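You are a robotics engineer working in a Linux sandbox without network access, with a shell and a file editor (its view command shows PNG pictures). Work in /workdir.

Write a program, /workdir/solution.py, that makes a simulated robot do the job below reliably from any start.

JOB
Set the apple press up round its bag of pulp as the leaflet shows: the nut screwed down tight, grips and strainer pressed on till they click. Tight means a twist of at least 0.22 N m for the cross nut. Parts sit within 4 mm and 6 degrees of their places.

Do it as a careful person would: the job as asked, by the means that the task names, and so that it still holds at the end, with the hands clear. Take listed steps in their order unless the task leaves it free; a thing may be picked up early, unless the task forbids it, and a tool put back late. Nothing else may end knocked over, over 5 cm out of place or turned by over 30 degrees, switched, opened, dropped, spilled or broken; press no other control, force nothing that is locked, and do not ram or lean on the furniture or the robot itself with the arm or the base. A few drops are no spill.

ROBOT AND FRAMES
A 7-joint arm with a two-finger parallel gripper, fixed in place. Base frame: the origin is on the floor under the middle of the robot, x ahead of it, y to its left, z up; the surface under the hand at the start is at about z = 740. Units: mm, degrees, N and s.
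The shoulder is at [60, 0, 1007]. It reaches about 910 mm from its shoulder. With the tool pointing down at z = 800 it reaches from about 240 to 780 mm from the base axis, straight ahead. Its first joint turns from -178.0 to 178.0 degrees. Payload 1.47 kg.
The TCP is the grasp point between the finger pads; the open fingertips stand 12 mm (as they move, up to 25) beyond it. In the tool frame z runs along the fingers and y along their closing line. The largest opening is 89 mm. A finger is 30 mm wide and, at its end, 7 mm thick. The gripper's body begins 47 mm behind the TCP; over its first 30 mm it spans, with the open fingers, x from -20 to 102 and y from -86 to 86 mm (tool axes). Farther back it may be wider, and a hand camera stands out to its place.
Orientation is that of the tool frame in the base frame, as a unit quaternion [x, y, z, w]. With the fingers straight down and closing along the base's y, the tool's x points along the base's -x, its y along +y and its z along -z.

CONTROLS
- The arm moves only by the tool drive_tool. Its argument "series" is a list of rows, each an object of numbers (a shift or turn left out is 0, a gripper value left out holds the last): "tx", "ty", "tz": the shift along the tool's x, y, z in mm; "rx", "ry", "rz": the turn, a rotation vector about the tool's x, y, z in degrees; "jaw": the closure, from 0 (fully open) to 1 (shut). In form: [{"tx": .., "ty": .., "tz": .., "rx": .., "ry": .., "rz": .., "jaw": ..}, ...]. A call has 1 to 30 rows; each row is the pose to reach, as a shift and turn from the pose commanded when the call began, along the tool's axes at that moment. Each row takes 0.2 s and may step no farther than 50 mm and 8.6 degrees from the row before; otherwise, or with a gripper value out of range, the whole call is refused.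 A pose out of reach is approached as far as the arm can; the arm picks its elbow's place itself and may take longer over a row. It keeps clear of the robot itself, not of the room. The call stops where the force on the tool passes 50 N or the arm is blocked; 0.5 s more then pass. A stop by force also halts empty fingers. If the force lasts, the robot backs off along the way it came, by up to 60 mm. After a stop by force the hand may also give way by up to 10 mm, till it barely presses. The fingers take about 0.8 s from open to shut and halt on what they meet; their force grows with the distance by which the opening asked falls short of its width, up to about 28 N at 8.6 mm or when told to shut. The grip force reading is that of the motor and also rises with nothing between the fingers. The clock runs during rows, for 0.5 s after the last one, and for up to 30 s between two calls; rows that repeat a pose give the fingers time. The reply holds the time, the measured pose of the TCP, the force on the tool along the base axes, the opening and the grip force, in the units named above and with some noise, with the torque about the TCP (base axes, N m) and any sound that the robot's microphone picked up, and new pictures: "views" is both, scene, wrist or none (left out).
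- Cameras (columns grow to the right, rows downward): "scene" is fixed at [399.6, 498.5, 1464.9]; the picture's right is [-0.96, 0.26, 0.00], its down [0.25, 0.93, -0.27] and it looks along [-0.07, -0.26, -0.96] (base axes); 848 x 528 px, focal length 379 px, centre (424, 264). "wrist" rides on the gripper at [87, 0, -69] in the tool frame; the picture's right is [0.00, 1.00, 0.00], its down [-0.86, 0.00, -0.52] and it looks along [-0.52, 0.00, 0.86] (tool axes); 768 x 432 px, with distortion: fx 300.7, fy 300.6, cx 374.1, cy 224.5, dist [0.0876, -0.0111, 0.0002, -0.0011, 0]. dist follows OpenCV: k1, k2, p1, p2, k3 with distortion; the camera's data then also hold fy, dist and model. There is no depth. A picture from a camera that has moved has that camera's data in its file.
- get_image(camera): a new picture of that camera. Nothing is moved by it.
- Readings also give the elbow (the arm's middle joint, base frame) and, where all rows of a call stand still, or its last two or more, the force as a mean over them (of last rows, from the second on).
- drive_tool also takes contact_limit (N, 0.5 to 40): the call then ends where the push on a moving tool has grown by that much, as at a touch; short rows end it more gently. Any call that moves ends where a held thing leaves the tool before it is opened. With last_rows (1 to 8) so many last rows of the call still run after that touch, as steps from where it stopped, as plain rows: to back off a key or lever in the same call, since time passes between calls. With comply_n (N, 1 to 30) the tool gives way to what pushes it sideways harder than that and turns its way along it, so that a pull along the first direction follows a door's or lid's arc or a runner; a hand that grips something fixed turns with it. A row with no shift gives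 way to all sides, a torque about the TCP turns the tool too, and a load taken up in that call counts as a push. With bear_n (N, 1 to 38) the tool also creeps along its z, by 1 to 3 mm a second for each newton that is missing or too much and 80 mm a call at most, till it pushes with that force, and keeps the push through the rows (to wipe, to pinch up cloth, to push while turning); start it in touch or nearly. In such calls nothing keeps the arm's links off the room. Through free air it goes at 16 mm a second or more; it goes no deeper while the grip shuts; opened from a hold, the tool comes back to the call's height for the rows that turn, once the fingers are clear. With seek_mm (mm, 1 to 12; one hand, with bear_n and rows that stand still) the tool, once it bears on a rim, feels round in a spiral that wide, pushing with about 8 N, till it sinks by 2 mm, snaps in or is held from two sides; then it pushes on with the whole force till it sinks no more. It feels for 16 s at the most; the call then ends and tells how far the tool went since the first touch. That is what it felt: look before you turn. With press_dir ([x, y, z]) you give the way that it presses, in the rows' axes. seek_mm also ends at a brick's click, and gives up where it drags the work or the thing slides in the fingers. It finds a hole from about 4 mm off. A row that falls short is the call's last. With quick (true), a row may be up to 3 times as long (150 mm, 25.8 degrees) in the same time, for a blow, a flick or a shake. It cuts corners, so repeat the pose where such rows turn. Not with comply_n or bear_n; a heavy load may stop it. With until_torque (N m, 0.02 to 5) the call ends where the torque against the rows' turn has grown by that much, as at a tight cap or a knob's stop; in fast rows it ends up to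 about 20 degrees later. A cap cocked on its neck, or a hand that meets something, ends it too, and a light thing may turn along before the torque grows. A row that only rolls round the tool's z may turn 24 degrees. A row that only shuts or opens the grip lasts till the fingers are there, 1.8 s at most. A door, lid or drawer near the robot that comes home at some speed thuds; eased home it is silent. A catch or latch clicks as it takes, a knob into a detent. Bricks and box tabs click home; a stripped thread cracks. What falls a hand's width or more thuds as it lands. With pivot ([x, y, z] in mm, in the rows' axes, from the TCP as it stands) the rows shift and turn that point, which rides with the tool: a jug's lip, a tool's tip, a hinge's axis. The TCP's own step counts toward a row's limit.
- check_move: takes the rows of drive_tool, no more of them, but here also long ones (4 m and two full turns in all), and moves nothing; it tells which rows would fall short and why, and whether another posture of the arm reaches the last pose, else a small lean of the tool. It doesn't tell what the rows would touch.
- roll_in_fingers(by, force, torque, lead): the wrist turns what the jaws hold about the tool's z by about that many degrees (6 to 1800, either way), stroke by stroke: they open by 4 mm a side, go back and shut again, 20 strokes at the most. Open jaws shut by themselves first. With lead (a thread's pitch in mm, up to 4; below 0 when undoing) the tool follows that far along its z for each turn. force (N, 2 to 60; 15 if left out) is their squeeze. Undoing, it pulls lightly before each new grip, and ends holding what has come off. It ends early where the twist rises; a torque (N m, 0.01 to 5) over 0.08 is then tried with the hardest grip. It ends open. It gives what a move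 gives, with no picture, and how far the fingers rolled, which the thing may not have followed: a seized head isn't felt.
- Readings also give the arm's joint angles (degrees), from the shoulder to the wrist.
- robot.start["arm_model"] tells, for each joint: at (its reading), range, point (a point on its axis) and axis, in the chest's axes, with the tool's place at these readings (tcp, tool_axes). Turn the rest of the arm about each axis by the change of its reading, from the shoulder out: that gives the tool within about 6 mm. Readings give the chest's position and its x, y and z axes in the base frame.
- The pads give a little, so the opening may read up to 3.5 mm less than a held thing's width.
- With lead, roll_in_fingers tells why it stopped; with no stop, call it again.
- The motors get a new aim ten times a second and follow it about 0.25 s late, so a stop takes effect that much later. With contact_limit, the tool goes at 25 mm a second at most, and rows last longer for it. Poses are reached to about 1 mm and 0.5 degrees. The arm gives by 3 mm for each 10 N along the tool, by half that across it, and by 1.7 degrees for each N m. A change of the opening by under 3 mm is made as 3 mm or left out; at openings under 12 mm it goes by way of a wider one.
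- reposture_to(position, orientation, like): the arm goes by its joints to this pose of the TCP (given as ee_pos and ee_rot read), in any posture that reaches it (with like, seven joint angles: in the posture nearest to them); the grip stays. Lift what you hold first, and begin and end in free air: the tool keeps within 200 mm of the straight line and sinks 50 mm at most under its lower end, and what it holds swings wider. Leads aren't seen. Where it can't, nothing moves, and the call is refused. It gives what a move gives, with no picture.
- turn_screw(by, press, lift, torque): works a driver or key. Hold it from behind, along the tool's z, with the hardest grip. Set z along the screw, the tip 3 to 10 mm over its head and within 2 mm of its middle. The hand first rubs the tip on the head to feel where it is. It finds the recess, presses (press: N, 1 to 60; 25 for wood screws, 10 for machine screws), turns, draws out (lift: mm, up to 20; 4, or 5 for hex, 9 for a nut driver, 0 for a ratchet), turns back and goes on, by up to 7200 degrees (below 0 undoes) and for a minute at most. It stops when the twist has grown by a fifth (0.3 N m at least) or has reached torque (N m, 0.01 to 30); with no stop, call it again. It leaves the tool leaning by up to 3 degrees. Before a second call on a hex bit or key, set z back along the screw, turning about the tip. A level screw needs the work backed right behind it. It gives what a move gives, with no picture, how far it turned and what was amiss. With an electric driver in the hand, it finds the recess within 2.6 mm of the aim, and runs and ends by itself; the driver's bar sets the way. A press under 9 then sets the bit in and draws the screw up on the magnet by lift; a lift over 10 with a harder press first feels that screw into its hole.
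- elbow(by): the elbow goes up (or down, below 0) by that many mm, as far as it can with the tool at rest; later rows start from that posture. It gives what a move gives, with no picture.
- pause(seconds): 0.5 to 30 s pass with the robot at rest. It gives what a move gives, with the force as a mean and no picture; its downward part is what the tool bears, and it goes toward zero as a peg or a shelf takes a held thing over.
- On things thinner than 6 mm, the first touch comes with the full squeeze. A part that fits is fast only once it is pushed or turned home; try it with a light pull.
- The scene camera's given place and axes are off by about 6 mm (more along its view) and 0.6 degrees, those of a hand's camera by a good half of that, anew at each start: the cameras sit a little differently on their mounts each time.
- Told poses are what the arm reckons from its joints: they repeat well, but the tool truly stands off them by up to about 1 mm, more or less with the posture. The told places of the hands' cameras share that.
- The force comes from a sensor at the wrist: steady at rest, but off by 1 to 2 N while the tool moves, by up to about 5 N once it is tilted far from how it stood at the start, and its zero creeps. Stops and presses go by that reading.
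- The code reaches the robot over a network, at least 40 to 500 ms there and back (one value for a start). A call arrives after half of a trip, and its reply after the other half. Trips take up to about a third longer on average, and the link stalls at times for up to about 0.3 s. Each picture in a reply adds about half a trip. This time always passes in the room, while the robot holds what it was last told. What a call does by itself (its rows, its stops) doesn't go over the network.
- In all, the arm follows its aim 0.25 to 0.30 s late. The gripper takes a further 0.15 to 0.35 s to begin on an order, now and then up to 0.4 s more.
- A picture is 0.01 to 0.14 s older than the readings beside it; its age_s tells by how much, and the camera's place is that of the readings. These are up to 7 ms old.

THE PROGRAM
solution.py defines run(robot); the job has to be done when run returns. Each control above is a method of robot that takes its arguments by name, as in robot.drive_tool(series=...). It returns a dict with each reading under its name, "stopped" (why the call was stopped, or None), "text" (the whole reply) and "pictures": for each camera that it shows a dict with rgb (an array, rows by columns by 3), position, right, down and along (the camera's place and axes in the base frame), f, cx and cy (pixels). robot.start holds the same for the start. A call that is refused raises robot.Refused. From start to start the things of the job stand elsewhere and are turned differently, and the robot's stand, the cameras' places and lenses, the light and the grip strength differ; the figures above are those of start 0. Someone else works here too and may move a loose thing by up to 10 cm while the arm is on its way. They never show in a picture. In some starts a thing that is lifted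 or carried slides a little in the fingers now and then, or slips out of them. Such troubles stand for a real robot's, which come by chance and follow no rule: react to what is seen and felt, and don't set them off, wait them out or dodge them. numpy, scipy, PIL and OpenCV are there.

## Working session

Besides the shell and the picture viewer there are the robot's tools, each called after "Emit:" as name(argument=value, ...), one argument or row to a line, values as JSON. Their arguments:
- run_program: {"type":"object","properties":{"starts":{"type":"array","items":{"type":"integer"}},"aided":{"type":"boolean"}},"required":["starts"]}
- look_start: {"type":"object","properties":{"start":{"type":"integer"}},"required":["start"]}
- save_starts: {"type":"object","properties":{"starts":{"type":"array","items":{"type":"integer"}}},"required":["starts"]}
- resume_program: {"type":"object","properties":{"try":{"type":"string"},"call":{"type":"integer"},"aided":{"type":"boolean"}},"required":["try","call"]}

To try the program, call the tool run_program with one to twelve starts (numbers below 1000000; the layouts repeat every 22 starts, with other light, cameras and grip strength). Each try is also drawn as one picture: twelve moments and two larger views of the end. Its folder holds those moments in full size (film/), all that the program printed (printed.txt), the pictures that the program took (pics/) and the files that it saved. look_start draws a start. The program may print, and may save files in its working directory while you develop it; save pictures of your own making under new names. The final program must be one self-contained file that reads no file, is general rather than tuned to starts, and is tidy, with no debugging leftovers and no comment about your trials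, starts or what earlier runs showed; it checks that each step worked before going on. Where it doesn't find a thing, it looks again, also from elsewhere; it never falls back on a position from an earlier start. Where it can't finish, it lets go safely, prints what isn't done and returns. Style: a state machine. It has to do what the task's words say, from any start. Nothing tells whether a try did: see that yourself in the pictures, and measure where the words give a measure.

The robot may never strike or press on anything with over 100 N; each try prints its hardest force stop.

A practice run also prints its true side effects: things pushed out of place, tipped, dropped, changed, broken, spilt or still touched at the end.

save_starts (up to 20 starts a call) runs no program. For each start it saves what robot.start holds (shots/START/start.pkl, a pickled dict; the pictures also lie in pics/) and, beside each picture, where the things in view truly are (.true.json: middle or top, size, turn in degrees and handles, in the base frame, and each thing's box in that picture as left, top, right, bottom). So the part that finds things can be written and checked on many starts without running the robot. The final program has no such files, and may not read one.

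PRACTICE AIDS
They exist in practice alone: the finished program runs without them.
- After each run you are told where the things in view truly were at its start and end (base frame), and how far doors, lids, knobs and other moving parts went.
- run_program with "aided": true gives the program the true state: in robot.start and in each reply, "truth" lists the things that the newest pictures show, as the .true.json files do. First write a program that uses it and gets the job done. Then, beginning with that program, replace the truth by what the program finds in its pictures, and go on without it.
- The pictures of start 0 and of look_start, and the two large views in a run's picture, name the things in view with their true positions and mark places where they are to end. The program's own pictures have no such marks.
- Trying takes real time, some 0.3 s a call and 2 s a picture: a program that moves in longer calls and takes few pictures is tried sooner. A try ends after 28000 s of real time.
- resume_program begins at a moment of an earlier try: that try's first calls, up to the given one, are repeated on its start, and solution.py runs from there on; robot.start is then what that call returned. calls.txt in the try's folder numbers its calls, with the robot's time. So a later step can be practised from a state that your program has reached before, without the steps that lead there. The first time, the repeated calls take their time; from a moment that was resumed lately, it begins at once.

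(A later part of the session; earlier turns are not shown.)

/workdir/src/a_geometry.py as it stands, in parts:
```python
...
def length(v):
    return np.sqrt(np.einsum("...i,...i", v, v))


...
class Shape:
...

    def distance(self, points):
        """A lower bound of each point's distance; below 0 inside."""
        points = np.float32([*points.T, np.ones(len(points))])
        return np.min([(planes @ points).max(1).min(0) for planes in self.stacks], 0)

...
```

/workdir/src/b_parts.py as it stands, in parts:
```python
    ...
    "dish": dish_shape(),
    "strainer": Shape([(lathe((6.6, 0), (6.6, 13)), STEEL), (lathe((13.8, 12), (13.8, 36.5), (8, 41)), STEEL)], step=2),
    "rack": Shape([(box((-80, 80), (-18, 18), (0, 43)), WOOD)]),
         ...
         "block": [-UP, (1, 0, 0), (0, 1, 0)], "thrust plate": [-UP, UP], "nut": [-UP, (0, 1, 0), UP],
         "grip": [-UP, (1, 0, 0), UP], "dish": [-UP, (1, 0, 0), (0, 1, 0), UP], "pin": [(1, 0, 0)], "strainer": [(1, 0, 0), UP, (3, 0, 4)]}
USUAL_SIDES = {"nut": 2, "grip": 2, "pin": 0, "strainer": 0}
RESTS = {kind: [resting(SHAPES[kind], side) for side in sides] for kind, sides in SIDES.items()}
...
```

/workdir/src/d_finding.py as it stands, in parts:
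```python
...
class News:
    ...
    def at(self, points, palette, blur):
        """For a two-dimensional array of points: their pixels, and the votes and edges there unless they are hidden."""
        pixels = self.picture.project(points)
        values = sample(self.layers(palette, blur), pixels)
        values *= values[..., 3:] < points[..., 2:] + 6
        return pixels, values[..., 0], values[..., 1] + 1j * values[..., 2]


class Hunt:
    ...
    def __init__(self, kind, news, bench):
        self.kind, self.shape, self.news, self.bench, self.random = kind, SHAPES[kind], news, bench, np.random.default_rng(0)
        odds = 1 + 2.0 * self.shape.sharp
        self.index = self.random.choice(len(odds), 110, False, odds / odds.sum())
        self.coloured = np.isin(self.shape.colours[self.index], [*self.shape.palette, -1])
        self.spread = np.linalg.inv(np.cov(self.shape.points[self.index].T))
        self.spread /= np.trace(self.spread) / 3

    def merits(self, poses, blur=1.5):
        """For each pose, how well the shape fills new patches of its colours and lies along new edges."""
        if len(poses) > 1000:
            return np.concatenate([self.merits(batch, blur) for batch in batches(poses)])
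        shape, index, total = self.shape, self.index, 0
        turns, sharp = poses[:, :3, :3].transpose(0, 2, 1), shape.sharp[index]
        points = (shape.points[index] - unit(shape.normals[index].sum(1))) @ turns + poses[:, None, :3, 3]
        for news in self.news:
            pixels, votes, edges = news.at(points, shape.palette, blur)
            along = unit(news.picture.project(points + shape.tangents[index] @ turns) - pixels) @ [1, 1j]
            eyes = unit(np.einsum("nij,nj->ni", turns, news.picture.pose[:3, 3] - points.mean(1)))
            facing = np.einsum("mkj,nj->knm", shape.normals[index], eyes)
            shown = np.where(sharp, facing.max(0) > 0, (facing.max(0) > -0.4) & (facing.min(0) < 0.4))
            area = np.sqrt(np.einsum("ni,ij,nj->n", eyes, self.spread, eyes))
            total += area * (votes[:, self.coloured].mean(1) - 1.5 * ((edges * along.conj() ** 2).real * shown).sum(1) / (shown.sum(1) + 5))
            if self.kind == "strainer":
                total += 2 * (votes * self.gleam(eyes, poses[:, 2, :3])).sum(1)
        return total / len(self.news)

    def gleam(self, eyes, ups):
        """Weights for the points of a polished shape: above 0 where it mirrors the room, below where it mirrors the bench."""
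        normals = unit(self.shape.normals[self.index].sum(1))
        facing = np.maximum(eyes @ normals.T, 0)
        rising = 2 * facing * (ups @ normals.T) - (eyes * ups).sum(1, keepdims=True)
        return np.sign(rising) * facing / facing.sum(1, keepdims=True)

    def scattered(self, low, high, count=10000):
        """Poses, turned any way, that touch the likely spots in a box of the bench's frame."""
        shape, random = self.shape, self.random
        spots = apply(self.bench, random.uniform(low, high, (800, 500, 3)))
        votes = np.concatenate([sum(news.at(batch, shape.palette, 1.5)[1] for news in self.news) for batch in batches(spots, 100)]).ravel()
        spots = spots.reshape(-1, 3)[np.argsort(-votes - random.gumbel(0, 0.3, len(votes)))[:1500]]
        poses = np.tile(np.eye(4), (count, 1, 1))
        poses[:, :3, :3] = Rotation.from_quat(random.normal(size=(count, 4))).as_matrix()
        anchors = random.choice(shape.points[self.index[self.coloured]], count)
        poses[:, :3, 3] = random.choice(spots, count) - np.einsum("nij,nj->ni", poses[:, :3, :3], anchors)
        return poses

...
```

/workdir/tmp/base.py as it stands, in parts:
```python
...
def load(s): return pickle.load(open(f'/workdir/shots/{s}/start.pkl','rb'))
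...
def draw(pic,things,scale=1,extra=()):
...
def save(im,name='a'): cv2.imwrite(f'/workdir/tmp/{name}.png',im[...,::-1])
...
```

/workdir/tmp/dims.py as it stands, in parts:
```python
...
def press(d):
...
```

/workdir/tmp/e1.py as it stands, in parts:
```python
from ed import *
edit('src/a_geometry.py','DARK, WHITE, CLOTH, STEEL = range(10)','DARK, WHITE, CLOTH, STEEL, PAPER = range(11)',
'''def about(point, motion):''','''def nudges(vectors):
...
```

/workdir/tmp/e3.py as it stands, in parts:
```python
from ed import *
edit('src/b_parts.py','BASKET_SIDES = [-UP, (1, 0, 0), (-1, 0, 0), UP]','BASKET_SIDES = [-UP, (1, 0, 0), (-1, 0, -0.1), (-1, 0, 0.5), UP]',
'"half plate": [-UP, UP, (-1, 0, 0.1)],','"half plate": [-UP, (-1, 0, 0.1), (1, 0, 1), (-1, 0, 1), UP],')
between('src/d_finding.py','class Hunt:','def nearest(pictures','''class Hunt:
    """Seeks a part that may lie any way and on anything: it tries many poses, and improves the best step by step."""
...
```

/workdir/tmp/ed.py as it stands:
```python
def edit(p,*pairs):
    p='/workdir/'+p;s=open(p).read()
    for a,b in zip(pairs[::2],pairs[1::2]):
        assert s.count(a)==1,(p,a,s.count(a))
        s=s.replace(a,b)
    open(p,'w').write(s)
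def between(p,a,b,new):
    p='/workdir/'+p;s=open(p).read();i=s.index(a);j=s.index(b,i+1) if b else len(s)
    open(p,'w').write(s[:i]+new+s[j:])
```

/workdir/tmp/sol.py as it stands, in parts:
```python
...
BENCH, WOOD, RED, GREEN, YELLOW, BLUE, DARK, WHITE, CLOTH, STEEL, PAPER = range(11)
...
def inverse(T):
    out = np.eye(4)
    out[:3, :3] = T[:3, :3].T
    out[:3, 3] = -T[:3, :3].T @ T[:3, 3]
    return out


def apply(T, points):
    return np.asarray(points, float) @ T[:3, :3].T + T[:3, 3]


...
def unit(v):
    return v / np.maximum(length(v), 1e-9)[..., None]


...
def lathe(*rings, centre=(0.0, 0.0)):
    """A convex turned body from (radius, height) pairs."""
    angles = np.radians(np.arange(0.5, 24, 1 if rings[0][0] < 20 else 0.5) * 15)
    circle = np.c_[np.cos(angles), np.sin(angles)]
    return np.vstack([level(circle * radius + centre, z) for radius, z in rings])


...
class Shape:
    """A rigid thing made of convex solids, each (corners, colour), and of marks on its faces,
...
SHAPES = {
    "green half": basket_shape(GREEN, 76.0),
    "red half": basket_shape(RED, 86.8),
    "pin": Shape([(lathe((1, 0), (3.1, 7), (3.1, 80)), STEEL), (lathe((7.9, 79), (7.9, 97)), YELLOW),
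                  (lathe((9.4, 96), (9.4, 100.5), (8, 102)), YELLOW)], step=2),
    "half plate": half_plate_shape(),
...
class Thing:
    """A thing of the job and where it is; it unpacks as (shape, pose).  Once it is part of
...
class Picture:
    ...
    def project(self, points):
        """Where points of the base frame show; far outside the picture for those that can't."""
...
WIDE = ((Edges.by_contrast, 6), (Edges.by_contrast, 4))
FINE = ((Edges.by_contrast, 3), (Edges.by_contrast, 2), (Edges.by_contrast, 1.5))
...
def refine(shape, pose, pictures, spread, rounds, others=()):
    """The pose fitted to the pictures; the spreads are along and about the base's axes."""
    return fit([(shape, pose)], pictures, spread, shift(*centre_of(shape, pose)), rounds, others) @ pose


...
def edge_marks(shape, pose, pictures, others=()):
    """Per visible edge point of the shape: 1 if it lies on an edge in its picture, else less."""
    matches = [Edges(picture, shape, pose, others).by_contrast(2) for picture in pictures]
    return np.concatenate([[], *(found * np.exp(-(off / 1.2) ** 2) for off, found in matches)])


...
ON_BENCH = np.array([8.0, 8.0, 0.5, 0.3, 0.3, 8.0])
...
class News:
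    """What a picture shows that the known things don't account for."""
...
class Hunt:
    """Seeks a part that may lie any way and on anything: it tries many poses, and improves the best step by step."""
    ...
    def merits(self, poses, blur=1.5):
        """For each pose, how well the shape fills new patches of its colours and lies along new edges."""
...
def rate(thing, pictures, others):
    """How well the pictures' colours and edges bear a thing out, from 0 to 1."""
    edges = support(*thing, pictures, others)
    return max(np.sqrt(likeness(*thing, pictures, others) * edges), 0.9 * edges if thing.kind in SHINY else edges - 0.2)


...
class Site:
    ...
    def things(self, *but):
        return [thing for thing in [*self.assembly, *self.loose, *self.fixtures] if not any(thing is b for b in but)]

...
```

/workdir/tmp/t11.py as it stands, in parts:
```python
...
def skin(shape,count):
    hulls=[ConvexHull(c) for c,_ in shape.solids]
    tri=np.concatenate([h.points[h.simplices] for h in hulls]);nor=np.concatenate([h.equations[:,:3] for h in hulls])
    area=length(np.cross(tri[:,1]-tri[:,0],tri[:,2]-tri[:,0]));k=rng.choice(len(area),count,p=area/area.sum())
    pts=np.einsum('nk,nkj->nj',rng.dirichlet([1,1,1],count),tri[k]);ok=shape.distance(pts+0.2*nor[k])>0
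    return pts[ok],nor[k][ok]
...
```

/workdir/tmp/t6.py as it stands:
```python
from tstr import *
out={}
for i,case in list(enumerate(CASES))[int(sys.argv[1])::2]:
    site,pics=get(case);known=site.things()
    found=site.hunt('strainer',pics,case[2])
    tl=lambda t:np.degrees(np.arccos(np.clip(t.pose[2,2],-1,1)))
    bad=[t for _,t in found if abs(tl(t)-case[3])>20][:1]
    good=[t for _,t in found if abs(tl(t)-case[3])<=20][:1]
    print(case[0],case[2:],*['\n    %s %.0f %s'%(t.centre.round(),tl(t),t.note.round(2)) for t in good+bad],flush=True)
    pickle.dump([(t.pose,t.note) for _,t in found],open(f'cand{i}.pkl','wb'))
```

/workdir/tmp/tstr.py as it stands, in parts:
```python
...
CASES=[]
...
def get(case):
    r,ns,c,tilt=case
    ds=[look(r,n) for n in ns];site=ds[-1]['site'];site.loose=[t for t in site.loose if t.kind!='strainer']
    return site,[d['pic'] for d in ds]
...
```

```bash
cd /workdir/tmp && pkill -f t6.py; python3 - <<'E'
from ed import *
edit('src/a_geometry.py','''    def distance(self, points):
''','''    def skin(self, count, random):
        """Up to so many points spread over the shape's faces, and the normals there."""
        hulls = [ConvexHull(corners) for corners, _ in self.solids]
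        triangles = np.vstack([hull.points[hull.simplices] for hull in hulls])
        areas = length(np.cross(triangles[:, 1] - triangles[:, 0], triangles[:, 2] - triangles[:, 0]))
        chosen = np.searchsorted(np.cumsum(areas) / areas.sum(), (np.arange(count) + 0.5) / count)
        points = np.einsum("nk,nkj->nj", random.dirichlet((1, 1, 1), count), triangles[chosen])
        normals = np.vstack([hull.equations[:, :3] for hull in hulls])[chosen]
        bare = self.distance(points + 0.2 * normals) > 0
        return points[bare], normals[bare]

    def distance(self, points):
''')
edit('src/d_finding.py','''        self.spread /= np.trace(self.spread) / 3
''','''        self.spread /= np.trace(self.spread) / 3
        self.skin = self.shape.skin(160, self.random)
''','''                total += 2 * (votes * self.gleam(eyes, poses[:, 2, :3])).sum(1)
''','''                total += 12 * self.gleam(news, poses, eyes, blur)
''')
between('src/d_finding.py','    def gleam(','    def scattered(','''    def gleam(self, news, poses, eyes, blur):
        """How well a polished shape shows where it mirrors the room, and doesn't where it mirrors the bench."""
        (points, normals), ups = self.skin, poses[:, 2, :3]
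        votes = news.at(points @ poses[:, :3, :3].transpose(0, 2, 1) + poses[:, None, :3, 3], self.shape.palette, blur)[1]
        facing = np.maximum(eyes @ normals.T, 0)
        rising = 2 * facing * (ups @ normals.T) - (eyes * ups).sum(1, keepdims=True)
        return (votes * np.sign(rising) * facing).mean(1)

''')
E
export OMP_NUM_THREADS=1; (python3 t6.py 0 > o0.txt &) ; (python3 t6.py 1 > o1.txt &); sleep 500; cat o0.txt o1.txt
```

```text
035_start114 (array([411., 329., 804.]), 0.0) 
    [410. 329. 804.] 1 [334.58   0.74 232.03   2.32  43.12   0.02] 
    [389. 325. 754.] 90 [ 5.31  0.58 63.    0.04 -0.02  0.02]
035_start115 (array([274., 527., 761.]), 149.0) 
    [274. 527. 760.] 153 [308.88   0.63 346.89   2.06  -0.89   0.  ] 
    [272. 527. 759.] 180 [106.33   0.5  192.46   1.82   0.05   0.02]
035_start117 (array([331., 528., 754.]), 91.0) 
    [329. 527. 753.] 90 [107.84   0.52 168.34   1.99   0.07   0.02] 
    [326. 527. 760.] 180 [ 89.18   0.51 185.32   1.49  -0.1    0.02]
035_start119 (array([480., 170., 754.]), 91.0) 
    [479. 170. 753.] 90 [161.18   0.55 195.03   2.31   0.17   0.02] 
    [476. 174. 759.] 180 [114.19   0.5  220.98   1.68  -0.06   0.02]
035_start120 (array([-52., 623., 754.]), 91.0) 
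    [-51. 623. 753.] 90 [196.34   0.56 220.88   2.46   0.1    0.02] 
    [-47. 624. 759.] 180 [165.92   0.56 242.96   1.86  -0.03   0.02]
035_start123 (array([184., 326., 754.]), 91.0) 
    [182. 326. 752.] 94 [164.74   0.53 234.58   2.46  -1.89   0.  ] 
    [185. 327. 756.] 67 [ 83.18   0.48 179.99   1.79   1.36   0.  ]
038_start129 (array([577.,   4., 761.]), 180) 
    [579.   5. 760.] 177 [360.54   0.63 323.64   2.58   0.04   0.  ] 
    [581.   5. 760.] 142 [ 75.91   0.46 181.11   1.61  -0.01   0.02]
038_start129 (array([497., -98., 761.]), 180) 
    [499. -94. 760.] 177 [382.     0.66 320.37   2.58   0.3    0.  ] 
    [501. -93. 760.] 142 [ 78.26   0.46 181.49   1.65   0.06   0.02]
035_start115 (array([274., 527., 761.]), 149.0) 
    [274. 527. 760.] 153 [286.45   0.6  330.03   2.22  -0.99   0.  ] 
    [272. 527. 759.] 180 [145.41   0.53 214.99   2.03  -0.02   0.02]
035_start117 (array([330., 528., 754.]), 91.0) 
    [328. 527. 753.] 90 [127.01   0.5  192.61   2.2    0.13   0.02] 
    [326. 527. 760.] 180 [ 79.39   0.45 213.05   1.46  -0.02   0.02]
035_start119 (array([480., 170., 754.]), 91.0) 
    [479. 171. 754.] 90 [161.68   0.51 212.61   2.69   1.2    0.  ] 
    [476. 175. 759.] 180 [133.07   0.5  240.81   1.82  -0.01   0.02]
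035_start120 (array([-52., 623., 754.]), 91.0) 
    [-50. 624. 755.] 86 [219.72   0.58 222.24   2.75   2.13   0.  ] 
    [-47. 624. 759.] 180 [146.28   0.51 265.47   1.74  -0.19   0.02]
035_start121 (array([452., 195., 754.]), 91.0) 
    [452. 196. 755.] 89 [180.37   0.53 251.38   2.36   1.55   0.  ] 
    [450. 200. 760.] 180 [137.01   0.52 254.49   1.67  -0.04   0.02]
038_start129 (array([577.,   4., 761.]), 180) 
    [579.   5. 761.] 171 [312.48   0.64 291.54   2.41   0.62   0.  ] 
    [582.   5. 760.] 142 [ 81.86   0.44 170.79   2.08   0.18   0.02]
038_start129 (array([497., -98., 761.]), 180) 
    [499. -93. 759.] 176 [386.29   0.66 323.96   2.58  -0.54   0.  ] 
    [502. -93. 760.] 142 [ 96.93   0.49 186.81   1.82   0.1    0.02]
```

```bash
cd /workdir/tmp && cat > t12.py <<'E'
from tstr import *
tl=lambda p:np.degrees(np.arccos(np.clip(p[2,2],-1,1)))
S=SHAPES['strainer'];rows=[]
for i in (4,8):
    case=CASES[i];site,pics=get(case);c=pickle.load(open(f'cand{i}.pkl','rb'))
    good=[x for x in c if abs(tl(x[0])-case[3])<=20][0];bad=[x for x in c if abs(tl(x[0])-case[3])>20][0]
    for t in (good,bad):
        ims=[]
        for pic in pics:
            p=pic.project(case[2]).astype(int);x0,y0=np.maximum(p-28,0)
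            im=draw(pic,[(S,t[0])],6)[y0*6:(y0+56)*6,x0*6:(x0+56)*6];ims.append(np.pad(im,((0,336-im.shape[0]),(0,336-im.shape[1]),(0,0))))
        rows.append(np.hstack(ims))
save(np.vstack(rows))
E
OMP_NUM_THREADS=1 python3 t12.py
```

```text
(no output)
```

View /workdir/tmp/a.png

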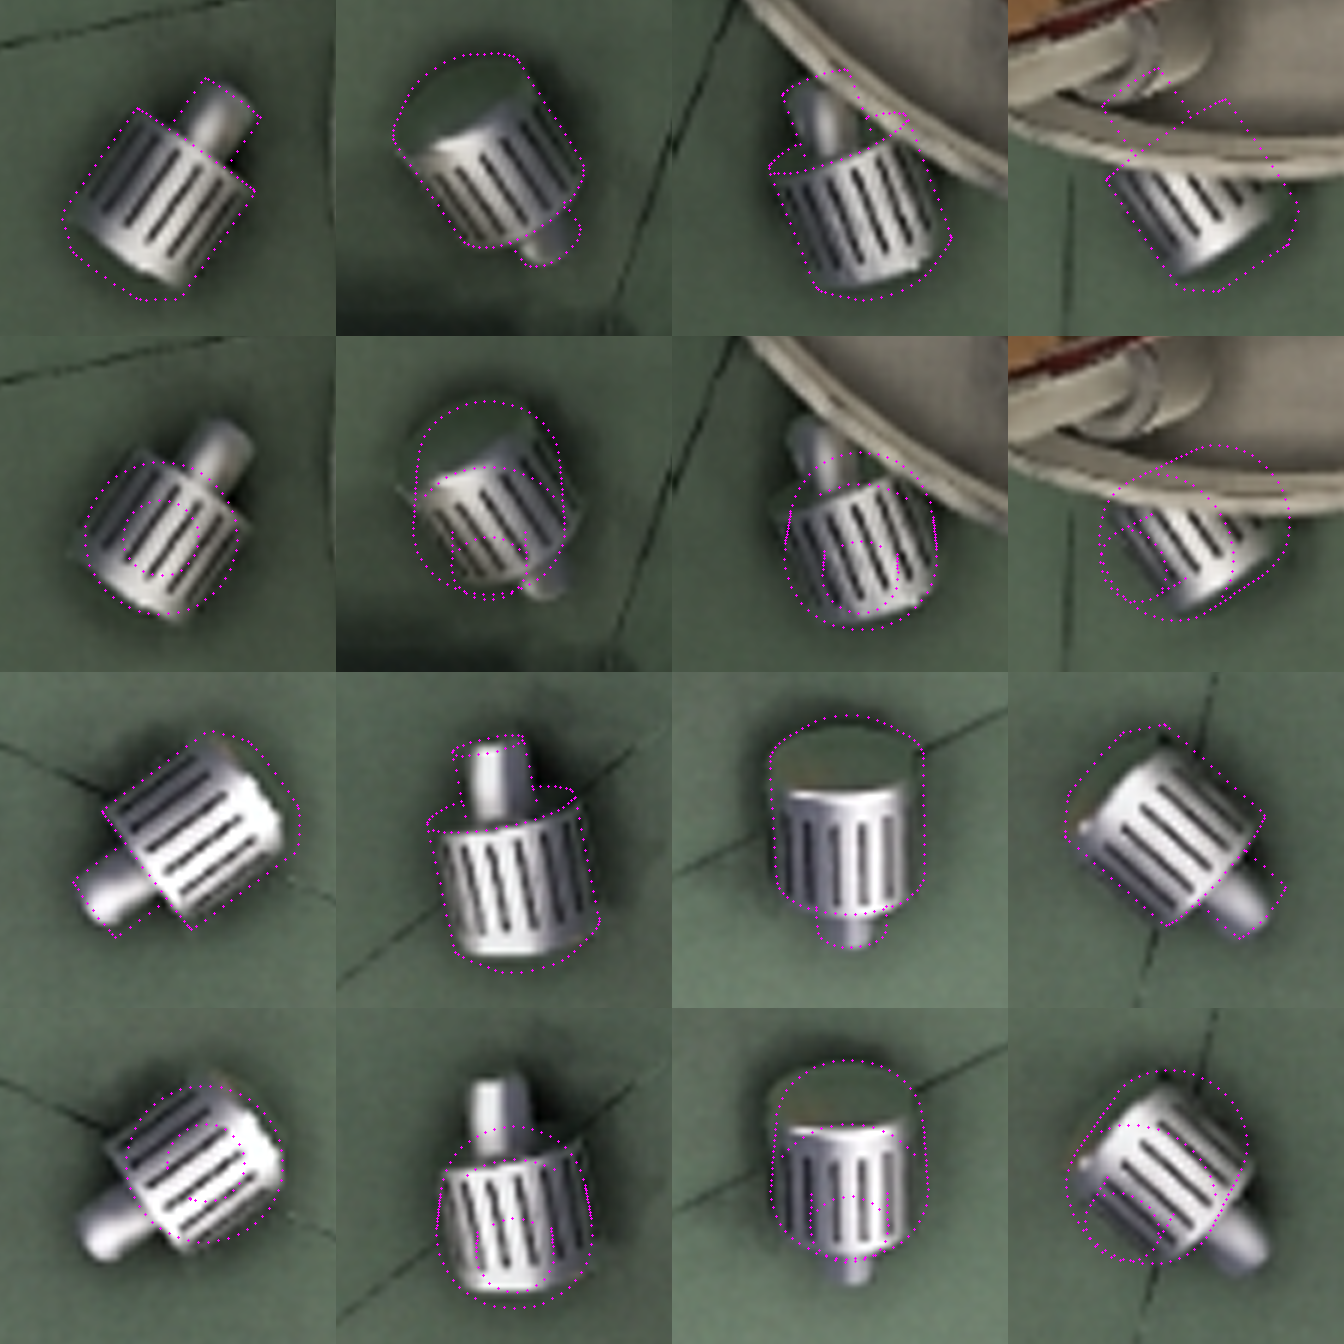

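```bash
cd /workdir/tmp && cat > t13.py <<'E'
from tstr import *
tl=lambda p:np.degrees(np.arccos(np.clip(p[2,2],-1,1)))
models={'old':SHAPES['strainer'],
 's5.7':Shape([(lathe((5.7, 0), (5.7, 13)), STEEL), (lathe((13.8, 12), (13.8, 36.5), (8, 41)), STEEL)], step=2),
 's5.4':Shape([(lathe((5.4, 0), (5.4, 13)), STEEL), (lathe((14, 12), (14, 36.5), (8, 41)), STEEL)], step=2),
 's5.7b':Shape([(lathe((5.7, 0), (5.7, 13)), STEEL), (lathe((14, 12), (14, 36.5), (5, 41.5)), STEEL)], step=2)}
for i,case in list(enumerate(CASES))[int(sys.argv[1])::2]:
    site,pics=get(case);known=site.things();news=[News(p,site) for p in pics];c=pickle.load(open(f'cand{i}.pkl','rb'))
    good=[x for x in c if abs(tl(x[0])-case[3])<=20][0];bad=[x for x in c if abs(tl(x[0])-case[3])>20][0]
    line=f'{case[0]} {case[3]}'
    for name,S in models.items():
        SHAPES['strainer']=S;h=Hunt('strainer',news,site.press.pose);r=[]
        for pose,_ in (good,bad):
            t=Thing('strainer',refine(S,pose,pics,ON_BENCH,WIDE[1:]+FINE,known));rt=rate(t,pics,known);m=edge_marks(*t,pics,known).sum();me=h.merits(t.pose[None])[0]
            g=np.mean([h.gleam(n,t.pose[None],unit(apply(inverse(t.pose),n.picture.pose[:3,3])-S.middle)[None],1.5)[0] for n in news])*12
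            r.append((rt,m,me,g,rt**2*m*(me+.2)))
        line+=f' | {name} rt {r[0][0]:.2f}/{r[1][0]:.2f} g {r[0][3]:.2f}/{r[1][3]:.2f} x{r[0][4]/r[1][4]:.2f}'
    print(line,flush=True)
E
export OMP_NUM_THREADS=1; python3 t13.py 0 > o0.txt & python3 t13.py 1 > o1.txt; wait; cat o0.txt o1.txt
```

```text
035_start114 0.0 | old rt 0.74/0.58 g 1.65/0.12 x66.35 | s5.7 rt 0.74/0.58 g 1.50/0.19 x44.01 | s5.4 rt 0.71/0.58 g 1.69/0.24 x35.22 | s5.7b rt 0.71/0.55 g 1.78/0.13 x73.81
035_start115 149.0 | old rt 0.63/0.50 g 1.58/1.42 x3.27 | s5.7 rt 0.61/0.52 g 1.97/1.54 x2.81 | s5.4 rt 0.59/0.51 g 1.52/1.41 x2.69 | s5.7b rt 0.60/0.50 g 1.44/1.12 x2.88
035_start117 91.0 | old rt 0.51/0.51 g 1.55/1.07 x1.08 | s5.7 rt 0.53/0.50 g 1.39/1.13 x1.17 | s5.4 rt 0.53/0.49 g 1.43/0.90 x1.45 | s5.7b rt 0.54/0.48 g 1.49/0.80 x2.21
035_start119 91.0 | old rt 0.56/0.50 g 1.70/1.14 x1.48 | s5.7 rt 0.58/0.51 g 1.36/1.31 x1.27 | s5.4 rt 0.58/0.48 g 1.56/1.03 x1.91 | s5.7b rt 0.58/0.48 g 1.65/0.84 x2.68
035_start120 91.0 | old rt 0.55/0.55 g 1.70/1.20 x1.19 | s5.7 rt 0.58/0.54 g 1.55/1.48 x1.18 | s5.4 rt 0.57/0.51 g 1.52/1.10 x1.51 | s5.7b rt 0.57/0.51 g 1.68/0.98 x2.04
035_start123 91.0 | old rt 0.53/0.48 g 1.78/1.27 x1.97 | s5.7 rt 0.54/0.48 g 1.73/1.03 x2.45 | s5.4 rt 0.54/0.48 g 1.76/1.08 x2.28 | s5.7b rt 0.55/0.46 g 1.74/1.29 x2.81
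038_start129 180 | old rt 0.64/0.45 g 1.86/0.92 x5.91 | s5.7 rt 0.64/0.47 g 2.16/1.29 x4.88 | s5.4 rt 0.65/0.47 g 1.91/0.93 x5.66 | s5.7b rt 0.66/0.47 g 1.69/0.86 x5.40
038_start129 180 | old rt 0.66/0.45 g 1.85/0.96 x6.12 | s5.7 rt 0.66/0.45 g 2.14/1.35 x5.32 | s5.4 rt 0.67/0.47 g 1.89/1.01 x5.64 | s5.7b rt 0.68/0.47 g 1.70/0.87 x5.98
035_start115 149.0 | old rt 0.60/0.52 g 1.72/1.54 x2.32 | s5.7 rt 0.60/0.56 g 2.00/1.63 x1.95 | s5.4 rt 0.58/0.54 g 1.68/1.48 x1.94 | s5.7b rt 0.59/0.53 g 1.58/1.26 x2.12
035_start117 91.0 | old rt 0.50/0.46 g 1.79/1.06 x1.52 | s5.7 rt 0.52/0.46 g 1.67/1.10 x1.49 | s5.4 rt 0.52/0.45 g 1.78/0.68 x2.10 | s5.7b rt 0.54/0.45 g 1.83/0.81 x2.80
035_start119 91.0 | old rt 0.51/0.50 g 2.12/1.35 x1.32 | s5.7 rt 0.54/0.51 g 1.85/1.43 x1.28 | s5.4 rt 0.54/0.49 g 1.87/1.23 x1.55 | s5.7b rt 0.55/0.49 g 1.89/1.07 x2.27
035_start120 91.0 | old rt 0.58/0.52 g 2.08/1.30 x1.53 | s5.7 rt 0.59/0.53 g 1.89/1.58 x1.29 | s5.4 rt 0.58/0.52 g 1.80/1.03 x1.67 | s5.7b rt 0.58/0.52 g 1.83/1.24 x1.83
035_start121 91.0 | old rt 0.53/0.52 g 1.72/1.23 x1.40 | s5.7 rt 0.56/0.54 g 1.74/1.43 x1.35 | s5.4 rt 0.57/0.52 g 1.74/1.20 x1.75 | s5.7b rt 0.58/0.52 g 1.71/0.95 x2.43
038_start129 180 | old rt 0.64/0.44 g 1.74/1.48 x3.92 | s5.7 rt 0.64/0.43 g 2.07/1.84 x4.31 | s5.4 rt 0.65/0.43 g 1.80/1.32 x5.14 | s5.7b rt 0.65/0.43 g 1.61/1.24 x4.93
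038_start129 180 | old rt 0.66/0.48 g 1.85/1.09 x4.45 | s5.7 rt 0.66/0.49 g 2.14/1.45 x3.93 | s5.4 rt 0.67/0.49 g 1.85/1.08 x4.47 | s5.7b rt 0.68/0.48 g 1.65/0.95 x4.92
```

```bash
cd /workdir/tmp && python3 - <<'E'
from ed import *
edit('src/b_parts.py','''[(lathe((6.6, 0), (6.6, 13)), STEEL), (lathe((13.8, 12), (13.8, 36.5), (8, 41)), STEEL)]''','''[(lathe((5.7, 0), (5.7, 13)), STEEL), (lathe((14, 12), (14, 36.5), (5, 41.5)), STEEL)]''','UP, (3, 0, 4)]','UP, (1, 0, 2)]')
edit('src/d_finding.py','skin(160,','skin(300,')
E
python3 -c "
from base import *
print([np.degrees(np.arccos(r[2,2])) for r in RESTS['strainer']])"
export OMP_NUM_THREADS=1; (python3 t6.py 0 > o0.txt &) ; (python3 t6.py 1 > o1.txt &); sleep 540; cat o0.txt o1.txt
```

```text
[np.float64(89.99999999999999), np.float64(180.0), np.float64(150.73593504077192)]
035_start114 (array([411., 329., 804.]), 0.0) 
    [410. 329. 805.] 0 [377.02   0.71 254.12   2.58  43.12   0.02] 
    [390. 325. 755.] 90 [ 6.22  0.5  61.24  0.17 -0.02  0.02]
035_start115 (array([274., 527., 761.]), 149.0) 
    [274. 527. 760.] 151 [297.98   0.6  328.59   2.15   0.08   0.02] 
    [272. 527. 760.] 180 [104.     0.51 201.19   1.61  -0.04   0.02]
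035_start117 (array([331., 528., 754.]), 91.0) 
    [329. 527. 753.] 90 [167.47   0.54 222.16   2.18  -0.04   0.02] 
    [329. 526. 760.] 151 [ 65.29   0.53 208.27   0.84  -0.02   0.02]
035_start119 (array([480., 170., 754.]), 91.0) 
    [479. 171. 753.] 90 [239.31   0.58 247.5    2.45   0.11   0.02] 
    [473. 172. 759.] 180 [101.85   0.49 227.86   1.54  -0.07   0.02]
035_start120 (array([-52., 623., 754.]), 91.0) 
    [-51. 624. 754.] 91 [276.7    0.59 280.75   2.6    0.61   0.  ] 
    [-45. 628. 759.] 151 [144.86   0.49 262.9    1.91  -0.04   0.02]
035_start123 (array([184., 326., 754.]), 91.0) 
    [183. 326. 753.] 90 [245.97   0.55 285.49   2.46   0.03   0.02] 
    [188. 326. 754.] 64 [ 69.12   0.44 217.09   1.5   -1.34   0.  ]
038_start129 (array([577.,   4., 761.]), 180) 
    [579.   5. 760.] 177 [427.6    0.67 337.89   2.65  -0.27   0.  ] 
    [578.   4. 759.] 151 [106.5    0.47 217.19   1.83   0.13   0.02]
035_start115 (array([274., 527., 761.]), 149.0) 
    [274. 527. 759.] 151 [304.16   0.59 324.69   2.29   0.     0.02] 
    [271. 527. 760.] 180 [139.23   0.54 221.52   1.78  -0.01   0.02]
035_start117 (array([330., 528., 754.]), 91.0) 
    [328. 527. 753.] 90 [205.24   0.55 251.11   2.35   0.07   0.02] 
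    [322. 529. 760.] 151 [ 78.35   0.43 236.27   1.43  -0.06   0.02]
035_start119 (array([480., 170., 754.]), 91.0) 
    [479. 171. 754.] 91 [241.33   0.56 275.87   2.6    0.73   0.  ] 
    [476. 175. 759.] 180 [115.81   0.49 256.96   1.52  -0.07   0.02]
035_start120 (array([-52., 623., 754.]), 91.0) 
    [-51. 624. 754.] 93 [339.77   0.63 297.46   2.68   0.09   0.  ] 
    [-47. 624. 760.] 180 [145.07   0.52 269.72   1.65  -0.14   0.02]
035_start121 (array([452., 195., 754.]), 91.0) 
    [452. 196. 753.] 90 [289.31   0.57 297.88   2.55   0.31   0.02] 
    [451. 200. 760.] 180 [112.65   0.52 241.63   1.42  -0.24   0.02]
038_start129 (array([577.,   4., 761.]), 180) 
    [579.   4. 760.] 175 [368.87   0.66 313.88   2.47  -0.01   0.  ] 
    [578.   5. 759.] 151 [ 71.62   0.42 179.95   1.82   0.16   0.02]
038_start129 (array([497., -98., 761.]), 180) 
    [499. -94. 759.] 177 [445.91   0.68 342.6    2.62  -0.6    0.  ] 
    [498. -94. 759.] 151 [126.14   0.49 227.52   1.94  -0.01   0.02]
```

```bash
cd /workdir && cat dev/dbg.py dev/gym.py dev/x.py; grep -n -i -E "strainer" runs/038_start129/log.txt | head -20; ls runs/038_start129/st*.pkl | tr '\n' ' '
```

```text
# ================= dev only
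import pickle, os, time
np.set_printoptions(suppress=True,linewidth=200)
def _fmt(v):
    if isinstance(v,(float,np.floating)): return '%.2f'%v
    if isinstance(v,np.ndarray): return '['+' '.join('%.1f'%x if np.abs(v).max()>1.001 else '%.2f'%x for x in v.ravel())+']'
    return str(v)
TRUTH=[];LOG=[];SHOTS=[];CALLS=[0]
def _out(s):
    with open('log.txt','a') as f: f.write(s+'\n')
def _log(self,*v): _out('   '+' '.join(_fmt(x) for x in v))
Job.log=_log
class Counting:
    def __init__(s,robot): s._r=robot;s.start=robot.start;s.Refused=robot.Refused;s.clock=0
    def __getattr__(s,name):
        if name.startswith('_'): raise AttributeError(name)
        f=getattr(s._r,name)
        def g(**k):
            CALLS[0]+=1
            try: r=f(**k)
            except s.Refused as e: _out(f'      REFUSED {name} {e}');raise
            s.clock=r.get('clock',s.clock)
            if r.get('truth') and r.get('pictures'): TRUTH[:]=r['truth']
            for key in r:
                if key not in KNOWN and not key.startswith('stopped') and r[key]: _out(f'      {name}.{key}: {str(r[key])[:300]}')
            if r.get('stopped') and 'contact_limit' not in k: _out(f'      STOP {name}: '+r['stopped'])
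            return r
        return g
KNOWN={'stops so far','the tool went since the first touch',"joints allow a turn about the tool's z of",'mean force','stopped','text','taken','truth','pictures','clock','ee_pos','ee_rot','wrist_force','torque','width','grasp_force','joint angles','elbow','chest position','chest axes'}
def _state(job):
    ids={id(v):k for k,v in SHAPES.items()}
    d={k:v for k,v in job.__dict__.items() if k not in('robot','arm','planner','steps','survey')}
    return dict(d=d,left=len(job.steps),camera=job.arm.camera,aim=job.arm.aim,calls=CALLS[0])
class _P(pickle.Pickler):
    def persistent_id(s,o):
        if isinstance(o,Shape):
            for k,v in SHAPES.items():
                if v is o: return k
            if o is FEET: return 'feet'
        if isinstance(o,type) and o.__name__ in globals() and o.__module__==__name__: return 'class:'+o.__name__
class _Dummy:
    survey=plan=carry=None
class _U(pickle.Unpickler):
    def find_class(s,m,n): return _Dummy if m=='__main__' else super().find_class(m,n)
    def persistent_load(s,k): return globals()[k[6:]] if k.startswith('class:') else FEET if k=='feet' else SHAPES[k]
def _dump(o,name):
    with open(name,'wb') as f: _P(f,2).dump(o)
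def _load(name): return _U(open(name,'rb')).load()
def _wrap_state(name):
    f=getattr(Job,name)
    def g(self):
        _out(f'{name} #{CALLS[0]} t{self.robot.clock:.0f} w{time.time()-T0:.0f}'+(f' ODD {self.arm.joints}' if abs(self.arm.joints[2])>15 else ''))
        if name in SAVE_AT and self.site:
            _dump(_state(self),f'st{CALLS[0]}.pkl' if name!='recover' else f'st{CALLS[0]}r.pkl')
            if STOP(self,name): return None
        try: return f(self)
        except Trouble as e: _out(f'   TROUBLE {e}');raise
        except Exception as e:
            import traceback;_out('   TROUBLE CRASH '+traceback.format_exc());raise
    setattr(Job,name,g)
_look=Arm.look
def _look2(self):
    p=_look(self);j=JOB[0]
    if 1:
        _dump(dict(truth=list(TRUTH),told=p.told,mount=p.camera.mount,tool=self.pose,opening=self.opening,focal=p.focal,centre=p.centre,lens=p.lens,
               rgb=cv2.imencode('.png',p.rgb.astype(np.uint8))[1],site=j.site,held=j.held,hold=j.hold,move=j.move,drift=j.drift),f'look{CALLS[0]}.pkl')
    _out(f'      look {CALLS[0]}')
    return p
Arm.look=_look2
JOB=[None];T0=time.time();SAVE_AT=('plan','spin','lower','press_home','finish','carry','start_thread','recover')
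STOP=lambda job,name:False
RESUME=None;EXTRA=None
def run(robot):
    if 'wrist' not in robot.start.get('pictures',{}): robot.start['pictures']=robot.get_image(camera='wrist')['pictures']
    job=JOB[0]=Job(Counting(robot))
    for n in STATES:
        if hasattr(Job,n): _wrap_state(n)
    if RESUME:
        s=_load(RESUME[0]);s['d'].pop('survey',0);job.__dict__.update(s['d']);job.steps=list(LEAFLET[len(LEAFLET)-s['left']:]);job.arm.camera=s['camera'];job.arm.aim=s['aim'];CALLS[0]=s['calls']
        if not hasattr(job.site,'spindle'): job.site.spindle=Thing('spindle',job.site.press.pose)
        job.planner=Planner(job.site,job.arm.kinematics);job.survey=getattr(job,RESUME[1])
    job.run()
    if EXTRA: EXTRA(job)
STATES='survey plan search approach grasp drag tip lift carry line_up lower release inspect recover finish start_thread spin tighten press_home give_up set_aside put_back check_all'.split()


# ================= drop gym (dev only)
KN={'half plate':'half plate','press block':'block','thrust plate':'thrust plate','blue juice dish':'dish','green basket half':'green half','red basket half':'red half','basket pin':'pin','cross nut':'nut','outlet strainer':'strainer','yellow grip':'grip'}
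G=dict(rng=None,done={},kind=None,seen={})
_skim=Job.skim
def _skim2(self,goal):
    arm=self.arm;i=len(LEAFLET)-len(self.steps)
    if G['rng'] is None: G['rng']=np.random.default_rng(int(abs(self.site.press.pose[:2,3]).sum()*1000))
    rng=G['rng']
    if self.move.purpose==FIT and G['done'].get(i,0)<1:
        G['done'][i]=1
        if rng.uniform()<DROPS.get(i,0):
            far=np.exp(rng.uniform(np.log(45),np.log(600)))-48
            way=self.planner.low_way(self.held,self.carried,*arm.joints_to(goal))
            if way is not None:
                way=np.array([arm.aim,*way]);ds=np.r_[0,np.cumsum(length(np.diff(way[:,:3,3],axis=0)))]
                arm.follow(way[:max(1,(ds<far).sum())])
                arm.move(arm.aim@turn(*rng.normal(0,5,3)))
                arm.drive([arm.aim]*3,self.move.width+14)
                arm.set_opening(0);G['kind']=self.held.kind
                _out(f'   INJECT {self.held.kind} far={far+48:.0f} at {_fmt((arm.pose@self.hold)[:3,3])} press {_fmt((inverse(self.site.press.pose)@arm.pose@self.hold)[:3,3])}')
                raise Trouble('it left the fingers')
    return _skim(self,goal)
Job.skim=_skim2
_search=Job.search
def _search2(self):
    old=list(self.site.loose);G['seen']={}
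    r=_search(self)
    for t in self.site.loose:
        if t not in old:
            c=[x for x in G['seen'].values() if KN.get(x['name'])==t.kind];x=min(c,key=lambda x:length(t.centre-x['centre']),default=None)
            _out(f'   ADOPT {t.kind} {_fmt(t.centre)} up {_fmt(t.pose[2,:3])} tilt {np.degrees(np.arccos(np.clip(t.pose[2,2],-1,1))):.0f}'+(f" TRUE {x['centre']} tilt {x['tilt']} z {x['foot_top_z']}" if x else ' NO TRUTH'))
    for x in G['seen'].values():
        k=KN.get(x['name'])
        if k and min([length(t.centre-x['centre']) for t in self.site.loose+self.site.fitted if t.kind==k]+[999])>22: _out(f"   UNKNOWN {k} {x['centre']} tilt {x['tilt']} z {x['foot_top_z']}")
    return r
Job.search=_search2
_look3=Arm.look
def _look4(self):
    p=_look3(self)
    for x in TRUTH: G['seen'][x['name'],*np.round(np.array(x['centre'])/10)]=x
    return p
Arm.look=_look4
_next=Planner.next_move
def _next2(self,parts,routes,shun):
    i=len(LEAFLET)-len(JOB[0].steps)
    if i in DRAGS and ('drag',i) not in G:
        G['drag',i]=1;m=self.dragging(parts[0])
        if m: return m
    return _next(self,parts,routes,shun)
Planner.next_move=_next2
STOP=lambda job,name: name=='plan' and len(LEAFLET)-len(job.steps)>=LAST
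RESUME=('/workdir/runs/035_start117/st243.pkl','carry')
STOP=lambda job,name: name=='plan'
def _rp(self,goal,joints,_f=Arm.reposture):
    T=self.kinematics.forward(np.linspace(self.joints,joints,9))[0]
    j=self.joints;r=_f(self,goal,joints)
    _out(f'      reposture {r} {j} -> {self.joints} dev {_fmt(T[4,:3,3]-(T[0,:3,3]+T[-1,:3,3])/2)} end {_fmt(as_vector(inverse(goal)@self.pose))} t {self.robot.clock}');return r
Arm.reposture=_rp
def _cw(self,_f=Arm.check_way):
    _out(f'      cw {self.joints} {_fmt(as_vector(inverse(self.aim)@self.pose))} t {self.robot.clock}'); _f(self)
Arm.check_way=_cw
584:   plan strainer fit it 1.82 [656.8 27.5 791.3] [-0.0 -0.0 27.0] [-0.00 -1.00]
604:   hunt strainer [532.0 -61.3 758.8] [579.   6. 752.] [0.71 0.71 0.  ] [ 45.19   0.4  167.88   1.36  -0.15   0.02] [580.   6. 751.] [0.62 0.78 0.09] [ 41.57   0.41 164.76   1.48  -2.36   0.  ]
615:   hunt strainer [383.5 -315.0 1035.0] [ 280. -207.  755.] [ 0.72 -0.51  0.47] [ 71.05   0.58 132.94   1.38   0.15   0.  ] [ 279. -207.  753.] [0.33 0.88 0.34] [ 50.97   0.54 112.26   1.47  -1.8    0.  ]
625:   hunt strainer [279.8 -207.2 758.8] [ 311. -243.  825.] [-0.02  1.   -0.06] [  6.92   0.31 118.51   0.34  71.56   0.02] [ 311. -243.  825.] [-0.02  1.   -0.06] [  5.83   0.3  116.95   0.34  71.59   0.  ]
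636:   hunt strainer [577.4 5.3 758.8] [579.   0. 755.] [0.76 0.61 0.21] [ 50.35   0.43 160.44   1.54   1.06   0.  ] [578.   7. 755.] [0.72 0.67 0.21] [ 50.23   0.42 167.48   1.52   0.72   0.  ]
639:   plan strainer fit it 5.91 [578.5 0.4 755.1] [-1.4 -1.4 31.5] [-0.50 -0.87]
659:   hunt strainer [578.2 1.2 758.8] [579.   1. 755.] [0.78 0.61 0.15] [ 52.67   0.43 171.2    1.49   1.63   0.  ] [579.   1. 755.] [0.77 0.62 0.18] [ 51.48   0.42 170.31   1.5    1.45   0.  ]
662:   plan strainer fit it 4.60 [578.6 0.8 755.4] [-6.5 -3.7 39.9] [0.87 -0.50]
699:   hunt strainer [500.2 -93.9 758.8] [498. -97. 755.] [0.82 0.55 0.15] [ 55.31   0.43 175.42   1.48   1.28   0.  ] [498. -97. 755.] [0.78 0.61 0.15] [ 55.29   0.43 177.08   1.52   1.22   0.  ]
707:   plan strainer fit it 5.83 [498.0 -97.4 755.0] [-1.7 -1.0 31.5] [-0.50 -0.87]
716:   hunt strainer [498.0 -97.4 758.8] [498. -97. 755.] [0.82 0.55 0.14] [ 54.14   0.43 174.54   1.46   1.32   0.  ] [498. -97. 755.] [0.76 0.62 0.18] [ 53.3    0.42 173.34   1.51   1.02   0.  ]
719:   plan strainer fit it 5.85 [497.8 -97.5 755.0] [-1.7 -1.0 31.5] [-0.50 -0.87]
728:   hunt strainer [497.8 -97.5 758.8] [498. -98. 755.] [0.65 0.64 0.41] [ 58.85   0.45 167.76   1.52   0.5    0.  ] [498. -98. 756.] [0.82 0.55 0.16] [ 52.85   0.43 173.21   1.46   2.07   0.  ]
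731:   plan strainer fit it 4.36 [497.8 -97.7 755.3] [-8.0 -8.0 34.0] [0.64 -0.77]
766:   hunt strainer [315.4 -245.1 1035.0] [ 282. -214.  757.] [-0.65  0.4   0.64] [ 28.92   0.42 115.4    1.2    0.28   0.  ] [ 282. -214.  758.] [-0.64  0.4   0.65] [ 28.43   0.42 115.98   1.18   0.52   0.  ]
769:   plan strainer drag it 0 [281.7 -213.8 757.3] [-11.4 7.6 36.5] [0.36 -0.55]
778:   hunt strainer [281.7 -213.8 758.8] [ 319. -233.  823.] [ 0.59 -0.81 -0.03] [ 44.05   0.53 208.84   0.5   70.01   0.02] [ 319. -233.  823.] [ 0.59 -0.81 -0.03] [ 40.99   0.53 208.92   0.5   70.02   0.  ]
781:   plan strainer shift it on the bench 6.88 [318.9 -233.4 823.1] [1.8 -3.1 39.2] [0.64 0.77]
796:   hunt strainer [317.8 -233.3 1035.0] [ 318. -231.  823.] [ 0.58 -0.81 -0.01] [ 35.75   0.55 235.87   0.27  69.93   0.02] [ 318. -231.  823.] [ 0.58 -0.81 -0.01] [ 32.54   0.54 235.21   0.27  69.91   0.  ]
799:   plan strainer shift it on the bench 5.59 [318.3 -230.8 822.7] [-2.8 2.8 23.0] [1.00 -0.00]
runs/038_start129/st1011.pkl runs/038_start129/st1031.pkl runs/038_start129/st1043r.pkl runs/038_start129/st1059.pkl runs/038_start129/st1072r.pkl runs/038_start129/st1088.pkl runs/038_start129/st1103r.pkl runs/038_start129/st1119.pkl runs/038_start129/st1128r.pkl runs/038_start129/st1144.pkl runs/038_start129/st1156.pkl runs/038_start129/st1169.pkl runs/038_start129/st117.pkl runs/038_start129/st1182r.pkl runs/038_start129/st121.pkl runs/038_start129/st1290.pkl runs/038_start129/st1294.pkl runs/038_start129/st1294r.pkl runs/038_start129/st1324.pkl runs/038_start129/st1324r.pkl runs/038_start129/st133.pkl runs/038_start129/st1341.pkl runs/038_start129/st1355.pkl runs/038_start129/st1359r.pkl runs/038_start129/st1407.pkl runs/038_start129/st1410.pkl runs/038_start129/st1410r.pkl runs/038_start129/st144.pkl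 runs/038_start129/st1458.pkl runs/038_start129/st1478.pkl runs/038_start129/st1524.pkl runs/038_start129/st1524r.pkl runs/038_start129/st1541.pkl runs/038_start129/st1587.pkl runs/038_start129/st1587r.pkl runs/038_start129/st1633.pkl runs/038_start129/st1633r.pkl runs/038_start129/st164.pkl runs/038_start129/st1681.pkl runs/038_start129/st1681r.pkl runs/038_start129/st1727.pkl runs/038_start129/st1727r.pkl runs/038_start129/st177.pkl runs/038_start129/st1806.pkl runs/038_start129/st1806r.pkl runs/038_start129/st188.pkl runs/038_start129/st208.pkl runs/038_start129/st220.pkl runs/038_start129/st226.pkl runs/038_start129/st237.pkl runs/038_start129/st249.pkl runs/038_start129/st262.pkl runs/038_start129/st267.pkl runs/038_start129/st279.pkl runs/038_start129/st290.pkl runs/038_start129/st294.pkl runs/038_start129/st306.pkl runs/038_start129/st31.pkl runs/038_start129/st316.pkl runs/038_start129/st320.pkl runs/038_start129/st332.pkl runs/038_start129/st342.pkl runs/038_start129/st347.pkl runs/038_start129/st358.pkl runs/038_start129/st362r.pkl runs/038_start129/st381.pkl runs/038_start129/st385.pkl runs/038_start129/st388.pkl runs/038_start129/st401.pkl runs/038_start129/st410.pkl runs/038_start129/st414.pkl runs/038_start129/st427.pkl runs/038_start129/st434.pkl runs/038_start129/st438.pkl runs/038_start129/st451.pkl runs/038_start129/st465.pkl runs/038_start129/st469.pkl runs/038_start129/st480.pkl runs/038_start129/st491.pkl runs/038_start129/st495.pkl runs/038_start129/st508.pkl runs/038_start129/st52.pkl runs/038_start129/st520.pkl runs/038_start129/st530.pkl runs/038_start129/st531.pkl runs/038_start129/st535.pkl runs/038_start129/st575.pkl runs/038_start129/st587.pkl runs/038_start129/st604.pkl runs/038_start129/st608.pkl runs/038_start129/st628.pkl runs/038_start129/st64.pkl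 runs/038_start129/st641.pkl runs/038_start129/st655.pkl runs/038_start129/st659.pkl runs/038_start129/st677.pkl runs/038_start129/st689.pkl runs/038_start129/st697.pkl runs/038_start129/st701.pkl runs/038_start129/st714.pkl runs/038_start129/st716r.pkl runs/038_start129/st765.pkl runs/038_start129/st765r.pkl runs/038_start129/st78.pkl runs/038_start129/st814.pkl runs/038_start129/st82.pkl runs/038_start129/st827r.pkl runs/038_start129/st852.pkl runs/038_start129/st865.pkl runs/038_start129/st881r.pkl runs/038_start129/st883.pkl runs/038_start129/st896.pkl runs/038_start129/st915.pkl runs/038_start129/st919.pkl runs/038_start129/st94.pkl runs/038_start129/st941.pkl runs/038_start129/st962.pkl runs/038_start129/st975.pkl runs/038_start129/st992.pkl runs/038_start129/st996r.pkl 
```

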